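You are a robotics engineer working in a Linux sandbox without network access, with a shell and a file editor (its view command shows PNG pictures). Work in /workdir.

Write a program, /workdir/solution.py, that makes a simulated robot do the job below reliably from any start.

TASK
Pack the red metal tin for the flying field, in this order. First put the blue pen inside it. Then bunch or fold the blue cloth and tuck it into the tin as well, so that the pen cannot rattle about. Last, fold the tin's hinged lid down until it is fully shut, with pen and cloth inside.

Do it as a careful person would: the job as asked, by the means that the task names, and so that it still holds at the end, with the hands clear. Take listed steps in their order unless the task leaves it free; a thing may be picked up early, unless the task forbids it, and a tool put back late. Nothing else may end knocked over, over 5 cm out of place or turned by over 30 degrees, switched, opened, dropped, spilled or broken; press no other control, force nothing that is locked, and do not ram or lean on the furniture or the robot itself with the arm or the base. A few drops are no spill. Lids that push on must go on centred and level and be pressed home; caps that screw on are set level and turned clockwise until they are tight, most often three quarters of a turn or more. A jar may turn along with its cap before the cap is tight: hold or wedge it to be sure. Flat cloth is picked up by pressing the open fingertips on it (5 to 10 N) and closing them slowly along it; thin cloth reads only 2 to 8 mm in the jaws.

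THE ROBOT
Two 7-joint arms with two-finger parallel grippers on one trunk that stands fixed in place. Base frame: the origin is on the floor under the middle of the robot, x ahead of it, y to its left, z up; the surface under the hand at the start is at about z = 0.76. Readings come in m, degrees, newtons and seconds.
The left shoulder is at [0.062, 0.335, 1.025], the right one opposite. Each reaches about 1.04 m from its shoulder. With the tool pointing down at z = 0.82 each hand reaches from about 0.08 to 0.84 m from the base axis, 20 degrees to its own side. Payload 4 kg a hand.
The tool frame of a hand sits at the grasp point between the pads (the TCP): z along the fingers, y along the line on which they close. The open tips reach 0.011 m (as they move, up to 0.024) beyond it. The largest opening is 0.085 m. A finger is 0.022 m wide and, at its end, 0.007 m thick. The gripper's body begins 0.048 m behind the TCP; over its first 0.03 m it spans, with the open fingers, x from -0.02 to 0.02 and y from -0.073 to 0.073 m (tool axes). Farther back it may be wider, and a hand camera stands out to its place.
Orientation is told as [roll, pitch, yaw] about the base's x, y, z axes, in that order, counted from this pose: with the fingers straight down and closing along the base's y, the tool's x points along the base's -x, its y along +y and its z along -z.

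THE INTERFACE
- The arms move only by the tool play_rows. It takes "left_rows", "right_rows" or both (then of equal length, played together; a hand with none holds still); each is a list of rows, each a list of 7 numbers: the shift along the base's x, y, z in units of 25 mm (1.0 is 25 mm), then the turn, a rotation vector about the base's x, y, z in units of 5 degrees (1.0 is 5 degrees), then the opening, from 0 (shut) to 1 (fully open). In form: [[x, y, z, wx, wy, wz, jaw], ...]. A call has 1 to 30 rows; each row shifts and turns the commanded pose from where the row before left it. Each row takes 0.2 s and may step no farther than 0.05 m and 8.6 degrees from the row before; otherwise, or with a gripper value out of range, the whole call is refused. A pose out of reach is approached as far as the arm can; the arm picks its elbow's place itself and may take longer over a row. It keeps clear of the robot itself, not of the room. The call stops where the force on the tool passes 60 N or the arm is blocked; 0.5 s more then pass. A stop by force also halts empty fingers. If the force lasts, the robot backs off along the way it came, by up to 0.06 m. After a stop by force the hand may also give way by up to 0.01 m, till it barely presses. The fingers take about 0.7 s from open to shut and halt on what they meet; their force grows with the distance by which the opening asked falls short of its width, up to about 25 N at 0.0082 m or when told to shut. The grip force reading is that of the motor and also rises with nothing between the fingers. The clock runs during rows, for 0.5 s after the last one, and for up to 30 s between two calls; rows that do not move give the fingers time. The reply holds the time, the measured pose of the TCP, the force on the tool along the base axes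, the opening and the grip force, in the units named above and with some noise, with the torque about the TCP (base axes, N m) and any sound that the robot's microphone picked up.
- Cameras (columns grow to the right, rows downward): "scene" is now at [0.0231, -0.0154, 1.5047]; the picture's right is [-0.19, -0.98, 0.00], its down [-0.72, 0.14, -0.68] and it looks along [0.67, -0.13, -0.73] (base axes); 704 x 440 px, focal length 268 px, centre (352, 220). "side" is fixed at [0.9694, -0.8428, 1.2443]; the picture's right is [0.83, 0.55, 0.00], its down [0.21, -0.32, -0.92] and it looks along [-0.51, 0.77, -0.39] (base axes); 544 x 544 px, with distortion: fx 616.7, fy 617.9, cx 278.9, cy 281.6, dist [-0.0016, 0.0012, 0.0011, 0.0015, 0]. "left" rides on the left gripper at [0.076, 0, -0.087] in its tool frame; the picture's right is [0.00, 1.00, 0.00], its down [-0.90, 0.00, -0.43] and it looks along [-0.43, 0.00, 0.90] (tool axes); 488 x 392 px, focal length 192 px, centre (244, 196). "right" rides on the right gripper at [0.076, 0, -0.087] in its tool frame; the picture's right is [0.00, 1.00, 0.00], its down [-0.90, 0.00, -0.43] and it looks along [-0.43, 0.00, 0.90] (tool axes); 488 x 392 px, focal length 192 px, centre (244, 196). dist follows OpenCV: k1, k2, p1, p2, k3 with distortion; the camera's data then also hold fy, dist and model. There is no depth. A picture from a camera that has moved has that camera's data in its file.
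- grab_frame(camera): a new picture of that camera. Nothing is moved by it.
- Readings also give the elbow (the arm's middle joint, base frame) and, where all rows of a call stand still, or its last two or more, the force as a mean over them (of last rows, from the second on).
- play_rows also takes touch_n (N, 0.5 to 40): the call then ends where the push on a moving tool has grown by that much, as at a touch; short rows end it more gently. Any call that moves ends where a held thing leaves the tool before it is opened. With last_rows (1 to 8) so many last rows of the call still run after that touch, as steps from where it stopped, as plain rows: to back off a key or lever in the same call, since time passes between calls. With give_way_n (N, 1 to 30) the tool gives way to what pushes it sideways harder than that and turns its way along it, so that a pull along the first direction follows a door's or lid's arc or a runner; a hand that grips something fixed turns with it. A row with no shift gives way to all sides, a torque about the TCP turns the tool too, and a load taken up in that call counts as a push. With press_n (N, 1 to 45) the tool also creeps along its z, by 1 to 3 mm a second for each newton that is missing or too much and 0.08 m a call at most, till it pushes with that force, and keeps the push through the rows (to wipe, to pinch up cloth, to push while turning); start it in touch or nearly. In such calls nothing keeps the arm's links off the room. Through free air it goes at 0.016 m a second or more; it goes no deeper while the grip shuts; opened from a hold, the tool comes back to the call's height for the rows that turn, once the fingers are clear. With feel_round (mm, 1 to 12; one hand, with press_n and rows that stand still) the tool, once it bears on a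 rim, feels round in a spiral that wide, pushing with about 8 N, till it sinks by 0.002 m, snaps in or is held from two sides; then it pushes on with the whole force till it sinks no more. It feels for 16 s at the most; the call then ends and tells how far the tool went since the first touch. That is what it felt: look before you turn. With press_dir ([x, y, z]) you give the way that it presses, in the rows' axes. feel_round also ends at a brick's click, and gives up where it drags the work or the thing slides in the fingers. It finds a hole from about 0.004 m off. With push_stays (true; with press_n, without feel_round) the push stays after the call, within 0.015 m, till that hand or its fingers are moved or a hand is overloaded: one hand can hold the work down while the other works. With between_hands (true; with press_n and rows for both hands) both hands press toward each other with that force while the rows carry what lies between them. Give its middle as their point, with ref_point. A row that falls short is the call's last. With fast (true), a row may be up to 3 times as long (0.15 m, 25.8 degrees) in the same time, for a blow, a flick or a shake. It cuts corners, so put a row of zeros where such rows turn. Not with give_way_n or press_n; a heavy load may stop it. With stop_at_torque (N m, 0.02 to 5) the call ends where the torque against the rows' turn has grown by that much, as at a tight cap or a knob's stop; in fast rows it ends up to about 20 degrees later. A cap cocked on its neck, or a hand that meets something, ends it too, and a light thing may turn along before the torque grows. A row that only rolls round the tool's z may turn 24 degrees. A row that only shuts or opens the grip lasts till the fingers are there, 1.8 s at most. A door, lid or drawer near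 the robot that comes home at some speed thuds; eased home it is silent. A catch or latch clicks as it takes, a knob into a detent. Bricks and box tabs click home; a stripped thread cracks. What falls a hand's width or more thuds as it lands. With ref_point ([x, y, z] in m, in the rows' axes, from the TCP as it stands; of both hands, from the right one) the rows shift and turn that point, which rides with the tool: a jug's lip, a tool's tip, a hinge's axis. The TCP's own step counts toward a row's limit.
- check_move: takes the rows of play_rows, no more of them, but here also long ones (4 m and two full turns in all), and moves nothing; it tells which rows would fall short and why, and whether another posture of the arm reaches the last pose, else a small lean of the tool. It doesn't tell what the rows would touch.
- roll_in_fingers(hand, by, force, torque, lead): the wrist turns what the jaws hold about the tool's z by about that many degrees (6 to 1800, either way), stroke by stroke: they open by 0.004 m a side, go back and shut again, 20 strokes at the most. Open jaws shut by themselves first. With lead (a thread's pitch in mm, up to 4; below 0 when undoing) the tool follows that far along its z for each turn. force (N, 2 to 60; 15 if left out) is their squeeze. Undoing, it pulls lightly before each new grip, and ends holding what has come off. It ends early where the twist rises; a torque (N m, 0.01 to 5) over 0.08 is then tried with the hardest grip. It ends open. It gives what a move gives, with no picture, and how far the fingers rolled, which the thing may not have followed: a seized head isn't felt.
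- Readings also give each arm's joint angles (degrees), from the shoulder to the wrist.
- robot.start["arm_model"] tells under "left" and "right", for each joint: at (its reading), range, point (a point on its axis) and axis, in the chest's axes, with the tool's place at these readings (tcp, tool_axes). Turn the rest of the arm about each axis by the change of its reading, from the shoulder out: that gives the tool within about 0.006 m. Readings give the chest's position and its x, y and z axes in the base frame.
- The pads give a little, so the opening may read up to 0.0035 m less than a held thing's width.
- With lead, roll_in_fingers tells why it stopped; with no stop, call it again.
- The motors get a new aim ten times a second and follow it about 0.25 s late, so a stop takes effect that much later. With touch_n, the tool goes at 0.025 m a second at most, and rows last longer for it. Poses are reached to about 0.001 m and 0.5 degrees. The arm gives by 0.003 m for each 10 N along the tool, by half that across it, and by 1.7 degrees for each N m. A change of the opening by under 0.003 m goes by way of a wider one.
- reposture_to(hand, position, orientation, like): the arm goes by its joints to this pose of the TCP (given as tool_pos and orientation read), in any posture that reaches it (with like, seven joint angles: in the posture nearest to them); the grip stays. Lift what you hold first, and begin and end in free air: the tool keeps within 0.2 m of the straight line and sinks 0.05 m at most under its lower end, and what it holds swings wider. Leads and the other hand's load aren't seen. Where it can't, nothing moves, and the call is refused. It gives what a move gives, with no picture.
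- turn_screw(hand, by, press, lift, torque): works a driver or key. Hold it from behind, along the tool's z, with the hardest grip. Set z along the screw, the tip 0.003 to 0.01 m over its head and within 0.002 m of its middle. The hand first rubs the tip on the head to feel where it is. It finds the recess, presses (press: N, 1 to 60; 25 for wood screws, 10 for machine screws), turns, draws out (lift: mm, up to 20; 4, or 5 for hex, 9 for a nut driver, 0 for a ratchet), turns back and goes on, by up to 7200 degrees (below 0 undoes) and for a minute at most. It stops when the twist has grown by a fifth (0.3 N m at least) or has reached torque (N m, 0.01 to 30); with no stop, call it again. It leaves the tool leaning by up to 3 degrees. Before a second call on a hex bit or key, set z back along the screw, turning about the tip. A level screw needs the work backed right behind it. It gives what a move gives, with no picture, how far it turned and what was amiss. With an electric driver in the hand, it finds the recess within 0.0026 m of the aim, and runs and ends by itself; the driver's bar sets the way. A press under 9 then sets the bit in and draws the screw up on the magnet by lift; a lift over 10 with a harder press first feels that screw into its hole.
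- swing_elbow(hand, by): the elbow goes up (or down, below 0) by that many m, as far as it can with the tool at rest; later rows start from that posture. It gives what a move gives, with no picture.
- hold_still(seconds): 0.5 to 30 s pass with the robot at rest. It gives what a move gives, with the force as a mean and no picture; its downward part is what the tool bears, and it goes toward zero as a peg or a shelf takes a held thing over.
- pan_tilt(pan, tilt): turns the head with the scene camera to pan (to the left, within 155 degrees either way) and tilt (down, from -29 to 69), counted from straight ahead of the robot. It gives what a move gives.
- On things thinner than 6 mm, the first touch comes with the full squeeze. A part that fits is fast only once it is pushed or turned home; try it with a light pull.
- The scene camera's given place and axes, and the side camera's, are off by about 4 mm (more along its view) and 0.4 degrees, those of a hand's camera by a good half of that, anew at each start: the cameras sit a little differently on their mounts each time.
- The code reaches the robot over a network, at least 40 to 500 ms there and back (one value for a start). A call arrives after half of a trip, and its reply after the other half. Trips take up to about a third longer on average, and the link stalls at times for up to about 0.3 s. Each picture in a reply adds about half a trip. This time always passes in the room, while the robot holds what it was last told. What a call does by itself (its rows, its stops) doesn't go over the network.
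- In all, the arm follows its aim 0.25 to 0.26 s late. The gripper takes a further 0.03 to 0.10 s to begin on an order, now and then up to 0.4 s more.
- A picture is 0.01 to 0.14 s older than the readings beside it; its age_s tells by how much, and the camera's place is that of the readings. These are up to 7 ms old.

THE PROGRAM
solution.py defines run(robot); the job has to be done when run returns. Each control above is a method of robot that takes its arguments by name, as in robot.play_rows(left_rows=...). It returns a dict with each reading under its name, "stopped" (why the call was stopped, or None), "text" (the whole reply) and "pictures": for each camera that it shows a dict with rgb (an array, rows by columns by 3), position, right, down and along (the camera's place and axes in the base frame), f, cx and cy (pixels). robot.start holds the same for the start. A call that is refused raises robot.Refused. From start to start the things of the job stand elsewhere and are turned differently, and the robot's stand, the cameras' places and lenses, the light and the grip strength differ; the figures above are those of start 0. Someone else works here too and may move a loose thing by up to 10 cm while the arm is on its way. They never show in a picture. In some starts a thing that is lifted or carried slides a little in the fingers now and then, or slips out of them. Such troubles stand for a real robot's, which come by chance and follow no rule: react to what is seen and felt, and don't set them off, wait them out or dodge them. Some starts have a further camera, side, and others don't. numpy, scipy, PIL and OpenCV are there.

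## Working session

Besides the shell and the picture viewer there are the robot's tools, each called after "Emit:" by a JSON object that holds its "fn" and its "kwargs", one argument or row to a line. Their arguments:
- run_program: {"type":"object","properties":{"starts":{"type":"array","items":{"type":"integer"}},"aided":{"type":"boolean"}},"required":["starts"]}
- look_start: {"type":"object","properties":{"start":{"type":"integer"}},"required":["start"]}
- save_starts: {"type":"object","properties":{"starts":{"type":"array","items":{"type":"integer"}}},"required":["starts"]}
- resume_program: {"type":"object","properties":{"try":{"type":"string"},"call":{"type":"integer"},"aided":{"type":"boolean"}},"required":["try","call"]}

Start 0 reads:
time: 0.0
left_tool_pos: [0.3691, 0.0725, 1.158]
left_orientation: [0.0, 0.0, 0.0]
left_wrist_force: [0.8, 0.1, 1.2]
left_moment: [0.03, -0.07, 0.02]
left_finger_gap: 0.0852
left_finger_force: 0.0
left_joint angles: [25.1, 13.4, -19.9, 71.4, 4.6, 95.9, 136.0]
left_elbow: [0.1493, 0.2935, 1.4335]
right_tool_pos: [0.3638, -0.2816, 1.1652]
right_orientation: [0.0, 0.0, -0.1]
right_wrist_force: [-0.9, 0.0, -0.3]
right_moment: [-0.02, 0.01, 0.01]
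right_finger_gap: 0.0849
right_finger_force: 0.0
right_joint angles: [109.3, -22.1, 70.2, 86.9, 21.1, 100.2, 143.3]
right_elbow: [0.1172, -0.4721, 1.4138]
chest position: [0.0001, -0.0, 1.0249]
chest axes: [[1.0, -0.0002, 0.0], [0.0002, 1.0, 0.0], [0.0, 0.0, 1.0]]
head pan, tilt: [-11.0, 47.1]
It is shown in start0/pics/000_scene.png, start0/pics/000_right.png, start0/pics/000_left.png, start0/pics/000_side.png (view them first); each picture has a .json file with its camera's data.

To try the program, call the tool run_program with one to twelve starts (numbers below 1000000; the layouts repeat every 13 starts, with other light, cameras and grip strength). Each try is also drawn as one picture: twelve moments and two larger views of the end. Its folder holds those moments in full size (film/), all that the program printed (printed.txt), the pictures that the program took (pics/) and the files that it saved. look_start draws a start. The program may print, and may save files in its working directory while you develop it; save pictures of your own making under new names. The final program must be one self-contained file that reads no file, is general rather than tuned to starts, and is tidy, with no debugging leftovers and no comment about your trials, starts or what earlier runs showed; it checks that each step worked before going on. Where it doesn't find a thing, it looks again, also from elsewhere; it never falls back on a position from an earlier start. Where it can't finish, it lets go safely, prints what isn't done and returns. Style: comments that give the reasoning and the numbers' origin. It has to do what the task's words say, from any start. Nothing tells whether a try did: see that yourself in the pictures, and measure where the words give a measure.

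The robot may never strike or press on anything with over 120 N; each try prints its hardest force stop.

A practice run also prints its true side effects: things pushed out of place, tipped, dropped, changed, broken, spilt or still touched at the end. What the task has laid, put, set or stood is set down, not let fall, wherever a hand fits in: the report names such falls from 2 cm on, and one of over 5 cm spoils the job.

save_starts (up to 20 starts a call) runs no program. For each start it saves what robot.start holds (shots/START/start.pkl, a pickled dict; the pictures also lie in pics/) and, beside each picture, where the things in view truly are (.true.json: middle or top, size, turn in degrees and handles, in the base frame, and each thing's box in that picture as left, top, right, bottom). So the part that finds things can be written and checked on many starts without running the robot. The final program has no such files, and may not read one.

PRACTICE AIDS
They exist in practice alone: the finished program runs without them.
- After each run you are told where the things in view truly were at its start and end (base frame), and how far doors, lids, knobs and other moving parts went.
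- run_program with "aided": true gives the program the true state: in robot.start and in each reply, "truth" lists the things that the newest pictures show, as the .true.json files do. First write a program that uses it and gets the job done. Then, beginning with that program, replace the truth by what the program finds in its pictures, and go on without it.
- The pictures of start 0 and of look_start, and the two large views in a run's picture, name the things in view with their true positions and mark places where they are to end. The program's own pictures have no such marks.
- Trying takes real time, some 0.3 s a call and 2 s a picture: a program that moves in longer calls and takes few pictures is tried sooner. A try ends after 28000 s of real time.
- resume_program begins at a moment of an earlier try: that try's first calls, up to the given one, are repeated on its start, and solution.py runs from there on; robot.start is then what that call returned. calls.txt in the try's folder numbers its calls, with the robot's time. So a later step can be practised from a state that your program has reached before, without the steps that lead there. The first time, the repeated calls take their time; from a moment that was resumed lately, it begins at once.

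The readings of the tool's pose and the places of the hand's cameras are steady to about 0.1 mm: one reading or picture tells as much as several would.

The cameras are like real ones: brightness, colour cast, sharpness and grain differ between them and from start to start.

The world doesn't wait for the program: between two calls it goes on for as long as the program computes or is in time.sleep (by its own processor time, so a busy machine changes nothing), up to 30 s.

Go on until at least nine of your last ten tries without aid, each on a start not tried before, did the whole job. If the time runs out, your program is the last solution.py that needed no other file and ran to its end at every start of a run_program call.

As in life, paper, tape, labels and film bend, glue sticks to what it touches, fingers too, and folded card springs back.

```bash
cd /workdir; ls -laR . | head -50; cat start0/pics/*.json; nproc; free -g; python3 --version
```

```text
.:
total 16
drwxr-xr-x  4 agent agent 4096 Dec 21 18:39 .
drwxr-xr-x 22 root  root  4096 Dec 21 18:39 ..
drwxr-xr-x  2 agent agent 4096 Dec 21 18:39 pics
drwxr-xr-x  3 agent agent 4096 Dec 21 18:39 start0

./pics:
total 8
drwxr-xr-x 2 agent agent 4096 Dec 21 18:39 .
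drwxr-xr-x 4 agent agent 4096 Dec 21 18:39 ..

./start0:
total 12
drwxr-xr-x 3 agent agent 4096 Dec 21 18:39 .
drwxr-xr-x 4 agent agent 4096 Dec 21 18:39 ..
drwxr-xr-x 2 agent agent 4096 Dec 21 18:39 pics

./start0/pics:
total 1312
drwxr-xr-x 2 agent agent   4096 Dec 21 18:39 .
drwxr-xr-x 3 agent agent   4096 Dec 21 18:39 ..
-rw-r--r-- 1 agent agent    197 Jan  1  1970 000_left.json
-rw-r--r-- 1 agent agent 261952 Jan  1  1970 000_left.png
-rw-r--r-- 1 agent agent    194 Jan  1  1970 000_right.json
-rw-r--r-- 1 agent agent 251964 Jan  1  1970 000_right.png
-rw-r--r-- 1 agent agent    199 Jan  1  1970 000_scene.json
-rw-r--r-- 1 agent agent 407256 Jan  1  1970 000_scene.png
-rw-r--r-- 1 agent agent    275 Jan  1  1970 000_side.json
-rw-r--r-- 1 agent agent 390805 Jan  1  1970 000_side.png
{"position": [0.2937, 0.0722, 1.2454], "right": [0.0014, 1.0, -0.0001], "down": [0.9024, -0.0012, 0.4309], "along": [0.4309, -0.0006, -0.9024], "f": 192.3, "cx": 244.0, "cy": 196.0, "age_s": 0.042}{"position": [0.2876, -0.2815, 1.2523], "right": [0.0018, 1.0, -0.0], "down": [0.9023, -0.0016, 0.4311], "along": [0.4311, -0.0008, -0.9023], "f": 192.3, "cx": 244.0, "cy": 196.0, "age_s": 0.04}{"position": [0.0231, -0.0154, 1.5047], "right": [-0.1909, -0.9816, 0.0], "down": [-0.7193, 0.1399, -0.6805], "along": [0.668, -0.1299, -0.7328], "f": 267.5, "cx": 352.0, "cy": 220.0, "age_s": 0.047}{"position": [0.9694, -0.8428, 1.2443], "right": [0.8336, 0.5524, 0.0], "down": [0.2145, -0.3237, -0.9215], "along": [-0.509, 0.7682, -0.3884], "f": 616.7, "cx": 278.9, "cy": 281.6, "fy": 617.9, "dist": [-0.0016, 0.0012, 0.0011, 0.0015, 0], "model": "radial", "age_s": 0.097}2
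               total        used        free      shared  buff/cache   available
Mem:               3           0           3           0           0           3
Swap:              0           0           0
Python 3.13.15
```

View /workdir/start0/pics/000_scene.png

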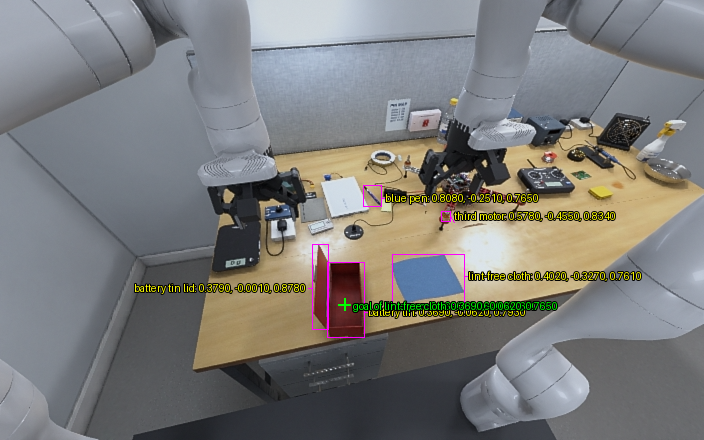

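View /workdir/start0/pics/000_right.png

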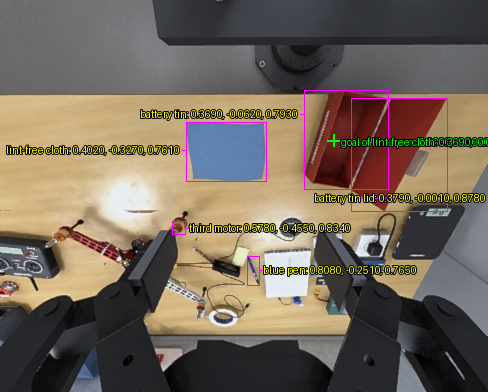

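View /workdir/start0/pics/000_left.png

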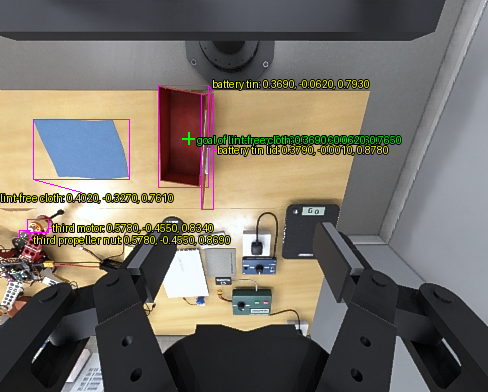

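View /workdir/start0/pics/000_side.png

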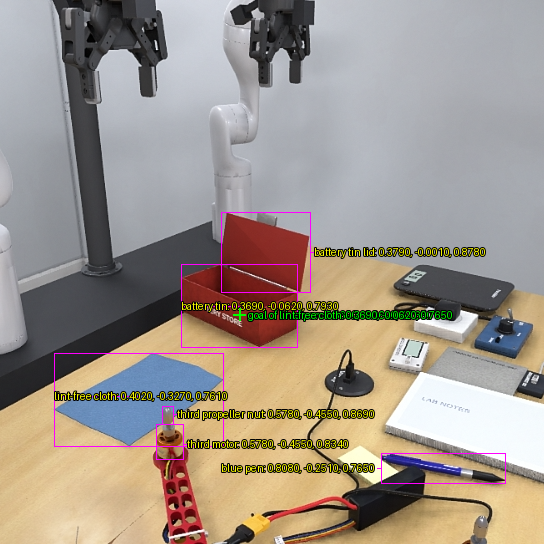

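Emit:
{"fn": "save_starts", "kwargs": {
  "starts": [0,1,2,3,4,5,6,7,8,9,10,11,12,13,14,15,16,17,18,19]
}}

```text
shots/0: start.pkl, pics/000_scene.true.json, pics/000_right.true.json, pics/000_left.true.json, pics/000_side.true.json
shots/1: start.pkl, pics/000_scene.true.json, pics/000_right.true.json, pics/000_left.true.json, pics/000_side.true.json
shots/2: start.pkl, pics/000_scene.true.json, pics/000_right.true.json, pics/000_left.true.json, pics/000_side.true.json
shots/3: start.pkl, pics/000_scene.true.json, pics/000_right.true.json, pics/000_left.true.json, pics/000_side.true.json
shots/4: start.pkl, pics/000_scene.true.json, pics/000_right.true.json, pics/000_left.true.json, pics/000_side.true.json
shots/5: start.pkl, pics/000_scene.true.json, pics/000_right.true.json, pics/000_left.true.json, pics/000_side.true.json
shots/6: start.pkl, pics/000_scene.true.json, pics/000_right.true.json, pics/000_left.true.json, pics/000_side.true.json
shots/7: start.pkl, pics/000_scene.true.json, pics/000_right.true.json, pics/000_left.true.json, pics/000_side.true.json
shots/8: start.pkl, pics/000_scene.true.json, pics/000_right.true.json, pics/000_left.true.json, pics/000_side.true.json
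shots/9: start.pkl, pics/000_scene.true.json, pics/000_right.true.json, pics/000_left.true.json, pics/000_side.true.json
shots/10: start.pkl, pics/000_scene.true.json, pics/000_right.true.json, pics/000_left.true.json, pics/000_side.true.json
shots/11: start.pkl, pics/000_scene.true.json, pics/000_right.true.json, pics/000_left.true.json, pics/000_side.true.json
shots/12: start.pkl, pics/000_scene.true.json, pics/000_right.true.json, pics/000_left.true.json, pics/000_side.true.json
shots/13: start.pkl, pics/000_scene.true.json, pics/000_right.true.json, pics/000_left.true.json, pics/000_side.true.json
shots/14: start.pkl, pics/000_scene.true.json, pics/000_right.true.json, pics/000_left.true.json, pics/000_side.true.json
shots/15: start.pkl, pics/000_scene.true.json, pics/000_right.true.json, pics/000_left.true.json, pics/000_side.true.json
shots/16: start.pkl, pics/000_scene.true.json, pics/000_right.true.json, pics/000_left.true.json, pics/000_side.true.json
shots/17: start.pkl, pics/000_scene.true.json, pics/000_right.true.json, pics/000_left.true.json, pics/000_side.true.json
shots/18: start.pkl, pics/000_scene.true.json, pics/000_right.true.json, pics/000_left.true.json, pics/000_side.true.json
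shots/19: start.pkl, pics/000_scene.true.json, pics/000_right.true.json, pics/000_left.true.json, pics/000_side.true.json
```

```bash
cd /workdir; ls shots/1 shots/1/pics; for f in shots/0/pics/*.true.json; do echo $f; cat $f; echo; done; python3 -c "
import pickle
d=pickle.load(open('shots/0/start.pkl','rb'))
for k,v in d.items():
    if k=='pictures':
        for c,p in v.items(): print(c,{a:(b.shape if a=='rgb' else b) for a,b in p.items()})
    else: print(k,repr(v))
"; pip list 2>/dev/null
```

```text
shots/1:
pics
start.pkl

shots/1/pics:
000_left.json
000_left.png
000_left.true.json
000_right.json
000_right.png
000_right.true.json
000_scene.json
000_scene.png
000_scene.true.json
000_side.json
000_side.png
000_side.true.json
shots/0/pics/000_left.true.json
{"time_s": 0.0, "things": [{"name": "blue pen", "centre": [0.808, -0.251, 0.765], "size": [0.14, 0.01, 0.01], "yaw": -163.0, "tilt": 0, "foot_top_z": [0.76, 0.77]}, {"name": "battery tin", "centre": [0.369, -0.062, 0.793], "size": [0.196, 0.092, 0.066], "yaw": -9.0, "tilt": 0, "foot_top_z": [0.76, 0.826], "box": [158, 85, 208, 187]}, {"name": "lint-free cloth", "centre": [0.402, -0.327, 0.761], "corners": [[0.472, -0.421, 0.761], [0.472, -0.235, 0.761], [0.329, -0.236, 0.761], [0.329, -0.422, 0.761]], "top_z": 0.763, "box": [33, 119, 129, 179]}, {"name": "battery tin lid", "centre": [0.379, -0.001, 0.878], "handles": [[0.381, 0.011, 0.93]], "moves": "turns", "axis": [-0.99, 0.16, 0.0], "pivot": [0.377, -0.014, 0.826], "now": 102.0, "shut_open": [0.0, 102.0], "box": [201, 93, 213, 209]}, {"name": "third propeller nut", "centre": [0.578, -0.455, 0.869], "size": [0.012, 0.01, 0.017], "yaw": -90.0, "tilt": 0, "foot_top_z": [0.86, 0.877], "box": [19, 230, 29, 237]}, {"name": "third motor", "centre": [0.578, -0.455,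 0.834], "moves": "turns", "axis": [0.0, 0.0, 1.0], "pivot": [0.578, -0.455, 0.816], "now": 0.0, "shut_open": [0.0, 360.0], "box": [27, 219, 48, 232]}]}
shots/0/pics/000_right.true.json
{"time_s": 0.0, "things": [{"name": "blue pen", "centre": [0.808, -0.251, 0.765], "size": [0.14, 0.01, 0.01], "yaw": -163.0, "tilt": 0, "foot_top_z": [0.76, 0.77], "box": [247, 256, 259, 285]}, {"name": "battery tin", "centre": [0.369, -0.062, 0.793], "size": [0.196, 0.092, 0.066], "yaw": -9.0, "tilt": 0, "foot_top_z": [0.76, 0.826], "box": [304, 90, 388, 189]}, {"name": "lint-free cloth", "centre": [0.402, -0.327, 0.761], "corners": [[0.472, -0.421, 0.761], [0.472, -0.235, 0.761], [0.329, -0.236, 0.761], [0.329, -0.422, 0.761]], "top_z": 0.763, "box": [186, 122, 266, 181]}, {"name": "battery tin lid", "centre": [0.379, -0.001, 0.878], "handles": [[0.381, 0.011, 0.93]], "moves": "turns", "axis": [-0.99, 0.16, 0.0], "pivot": [0.377, -0.014, 0.826], "now": 102.0, "shut_open": [0.0, 102.0], "box": [351, 98, 447, 211]}, {"name": "third propeller nut", "centre": [0.578, -0.455, 0.869], "size": [0.012, 0.01, 0.017], "yaw": -90.0, "tilt": 0, "foot_top_z": [0.86, 0.877]}, {"name": "third motor", "centre": [0.578, -0.455, 0.834], "moves": "turns", "axis": [0.0, 0.0, 1.0], "pivot": [0.578, -0.455, 0.816], "now": 0.0, "shut_open": [0.0, 360.0], "box": [172, 221, 185, 234]}]}
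shots/0/pics/000_scene.true.json
{"time_s": 0.0, "things": [{"name": "blue pen", "centre": [0.808, -0.251, 0.765], "size": [0.14, 0.01, 0.01], "yaw": -163.0, "tilt": 0, "foot_top_z": [0.76, 0.77], "box": [363, 185, 381, 206]}, {"name": "battery tin", "centre": [0.369, -0.062, 0.793], "size": [0.196, 0.092, 0.066], "yaw": -9.0, "tilt": 0, "foot_top_z": [0.76, 0.826], "box": [327, 262, 364, 337]}, {"name": "lint-free cloth", "centre": [0.402, -0.327, 0.761], "corners": [[0.472, -0.421, 0.761], [0.472, -0.235, 0.761], [0.329, -0.236, 0.761], [0.329, -0.422, 0.761]], "top_z": 0.763, "box": [392, 254, 464, 304]}, {"name": "battery tin lid", "centre": [0.379, -0.001, 0.878], "handles": [[0.381, 0.011, 0.93]], "moves": "turns", "axis": [-0.99, 0.16, 0.0], "pivot": [0.377, -0.014, 0.826], "now": 102.0, "shut_open": [0.0, 102.0], "box": [312, 244, 328, 329]}, {"name": "third propeller nut", "centre": [0.578, -0.455, 0.869], "size": [0.012, 0.01, 0.017], "yaw": -90.0, "tilt": 0, "foot_top_z": [0.86, 0.877]}, {"name": "third motor", "centre": [0.578, -0.455, 0.834], "moves": "turns", "axis": [0.0, 0.0, 1.0], "pivot": [0.578, -0.455, 0.816], "now": 0.0, "shut_open": [0.0, 360.0], "box": [441, 211, 450, 221]}]}
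shots/0/pics/000_side.true.json
{"time_s": 0.0, "things": [{"name": "blue pen", "centre": [0.808, -0.251, 0.765], "size": [0.14, 0.01, 0.01], "yaw": -163.0, "tilt": 0, "foot_top_z": [0.76, 0.77], "box": [381, 453, 505, 483]}, {"name": "battery tin", "centre": [0.369, -0.062, 0.793], "size": [0.196, 0.092, 0.066], "yaw": -9.0, "tilt": 0, "foot_top_z": [0.76, 0.826], "box": [181, 264, 297, 347]}, {"name": "lint-free cloth", "centre": [0.402, -0.327, 0.761], "corners": [[0.472, -0.421, 0.761], [0.472, -0.235, 0.761], [0.329, -0.236, 0.761], [0.329, -0.422, 0.761]], "top_z": 0.763, "box": [54, 353, 223, 446]}, {"name": "battery tin lid", "centre": [0.379, -0.001, 0.878], "handles": [[0.381, 0.011, 0.93]], "moves": "turns", "axis": [-0.99, 0.16, 0.0], "pivot": [0.377, -0.014, 0.826], "now": 102.0, "shut_open": [0.0, 102.0], "box": [221, 212, 310, 292]}, {"name": "third propeller nut", "centre": [0.578, -0.455, 0.869], "size": [0.012, 0.01, 0.017], "yaw": -90.0, "tilt": 0, "foot_top_z": [0.86, 0.877], "box": [162, 406, 173, 424]}, {"name": "third motor", "centre": [0.578, -0.455, 0.834], "moves": "turns", "axis": [0.0, 0.0, 1.0], "pivot": [0.578, -0.455, 0.816], "now": 0.0, "shut_open": [0.0, 360.0], "box": [156, 424, 183, 459]}]}
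stopped None
text 'time: 0.0\nleft_tool_pos: [0.3691, 0.0725, 1.158]\nleft_orientation: [0.0, 0.0, 0.0]\nleft_wrist_force: [0.8, 0.1, 1.2]\nleft_moment: [0.03, -0.07, 0.02]\nleft_finger_gap: 0.0852\nleft_finger_force: 0.0\nleft_joint angles: [25.1, 13.4, -19.9, 71.4, 4.6, 95.9, 136.0]\nleft_elbow: [0.1493, 0.2935, 1.4335]\nright_tool_pos: [0.3638, -0.2816, 1.1652]\nright_orientation: [0.0, 0.0, -0.1]\nright_wrist_force: [-0.9, 0.0, -0.3]\nright_moment: [-0.02, 0.01, 0.01]\nright_finger_gap: 0.0849\nright_finger_force: 0.0\nright_joint angles: [109.3, -22.1, 70.2, 86.9, 21.1, 100.2, 143.3]\nright_elbow: [0.1172, -0.4721, 1.4138]\nchest position: [0.0001, -0.0, 1.0249]\nchest axes: [[1.0, -0.0002, 0.0], [0.0002, 1.0, 0.0], [0.0, 0.0, 1.0]]\nhead pan, tilt: [-11.0, 47.1]'
time 0.0
left_tool_pos [0.3691, 0.0725, 1.158]
left_orientation [0.0, 0.0, 0.0]
left_wrist_force [0.8, 0.1, 1.2]
left_moment [0.03, -0.07, 0.02]
left_finger_gap 0.0852
left_finger_force 0.0
left_joint angles [25.1, 13.4, -19.9, 71.4, 4.6, 95.9, 136.0]
left_elbow [0.1493, 0.2935, 1.4335]
right_tool_pos [0.3638, -0.2816, 1.1652]
right_orientation [0.0, 0.0, -0.1]
right_wrist_force [-0.9, 0.0, -0.3]
right_moment [-0.02, 0.01, 0.01]
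right_finger_gap 0.0849
right_finger_force 0.0
right_joint angles [109.3, -22.1, 70.2, 86.9, 21.1, 100.2, 143.3]
right_elbow [0.1172, -0.4721, 1.4138]
chest position [0.0001, -0.0, 1.0249]
chest axes [[1.0, -0.0002, 0.0], [0.0002, 1.0, 0.0], [0.0, 0.0, 1.0]]
head pan, tilt [-11.0, 47.1]
scene {'position': array([ 0.0231, -0.0154,  1.5047]), 'right': array([-0.1909, -0.9816,  0.    ]), 'down': array([-0.7193,  0.1399, -0.6805]), 'along': array([ 0.668 , -0.1299, -0.7328]), 'f': 267.5, 'cx': 352.0, 'cy': 220.0, 'age_s': 0.047, 'rgb': (440, 704, 3)}
right {'position': array([ 0.2876, -0.2815,  1.2523]), 'right': array([ 0.0018,  1.    , -0.    ]), 'down': array([ 0.9023, -0.0016,  0.4311]), 'along': array([ 4.311e-01, -8.000e-04, -9.023e-01]), 'f': 192.3, 'cx': 244.0, 'cy': 196.0, 'age_s': 0.04, 'rgb': (392, 488, 3)}
left {'position': array([0.2937, 0.0722, 1.2454]), 'right': array([ 1.4e-03,  1.0e+00, -1.0e-04]), 'down': array([ 0.9024, -0.0012,  0.4309]), 'along': array([ 4.309e-01, -6.000e-04, -9.024e-01]), 'f': 192.3, 'cx': 244.0, 'cy': 196.0, 'age_s': 0.042, 'rgb': (392, 488, 3)}
side {'position': array([ 0.9694, -0.8428,  1.2443]), 'right': array([0.8336, 0.5524, 0.    ]), 'down': array([ 0.2145, -0.3237, -0.9215]), 'along': array([-0.509 ,  0.7682, -0.3884]), 'f': 616.7, 'cx': 278.9, 'cy': 281.6, 'fy': 617.9, 'dist': array([-0.0016,  0.0012,  0.0011,  0.0015,  0.    ]), 'model': 'radial', 'age_s': 0.097, 'rgb': (544, 544, 3)}
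arm_model {'left': {'at': [25.11, 13.44, -19.91, 71.39, 4.57, 95.93, 135.97], 'range': [[-175.0, 175.0], [-126.0, 126.0], [-175.0, 175.0], [2.0, 145.0], [-175.0, 175.0], [-117.0, 117.0], [-175.0, 175.0]], 'point': [[0.06, 0.33, -0.1284], [0.0623, 0.3349, 0.0], [0.1093, 0.3199, 0.2046], [0.1491, 0.2946, 0.4097], [0.2937, 0.1459, 0.4318], [0.3693, 0.0726, 0.4427], [0.3692, 0.0724, 0.2752]], 'axis': [[0.0, 0.0, -1.0], [0.4244, 0.9055, 0.0], [0.2105, -0.0987, 0.9726], [0.6989, 0.7108, -0.0792], [0.715, -0.6915, 0.1033], [0.6952, 0.7188, 0.0], [0.0, 0.0, -1.0]], 'slides': [False, False, False, False, False, False, False], 'tcp': [0.3692, 0.0724, 0.1332], 'tool_axes': [[-1.0, 0.0002, 0.0], [0.0002, 1.0, 0.0], [0.0, 0.0, -1.0]]}, 'right': {'at': [109.31, -22.1, 70.22, 86.93, 21.08, 100.18, 143.34], 'range': [[-175.0, 175.0], [-126.0, 126.0], [-175.0, 175.0], [2.0, 145.0], [-175.0, 175.0], [-117.0, 117.0], [-175.0, 175.0]], 'point': [[0.06, -0.33, -0.1284], [0.0651, -0.3282, 0.0], [0.0973, -0.4008, 0.1949], [0.1195, -0.471, 0.3921], [0.2803, -0.344, 0.4312], [0.3639, -0.2817, 0.4499], [0.3638, -0.2816, 0.2825]], 'axis': [[0.0, 0.0, 1.0], [-0.9438, -0.3306, 0.0], [-0.1244, 0.355, -0.9266], [-0.6077, 0.7109, 0.354], [-0.7899, -0.5872, -0.1768], [-0.5966, 0.8026, -0.0001], [-0.0001, 0.0, 1.0]], 'slides': [False, False, False, False, False, False, False], 'tcp': [0.3638, -0.2816, 0.1404], 'tool_axes': [[-1.0, 0.0007, -0.0001], [0.0007, 1.0, 0.0], [0.0001, 0.0, -1.0]]}}
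```

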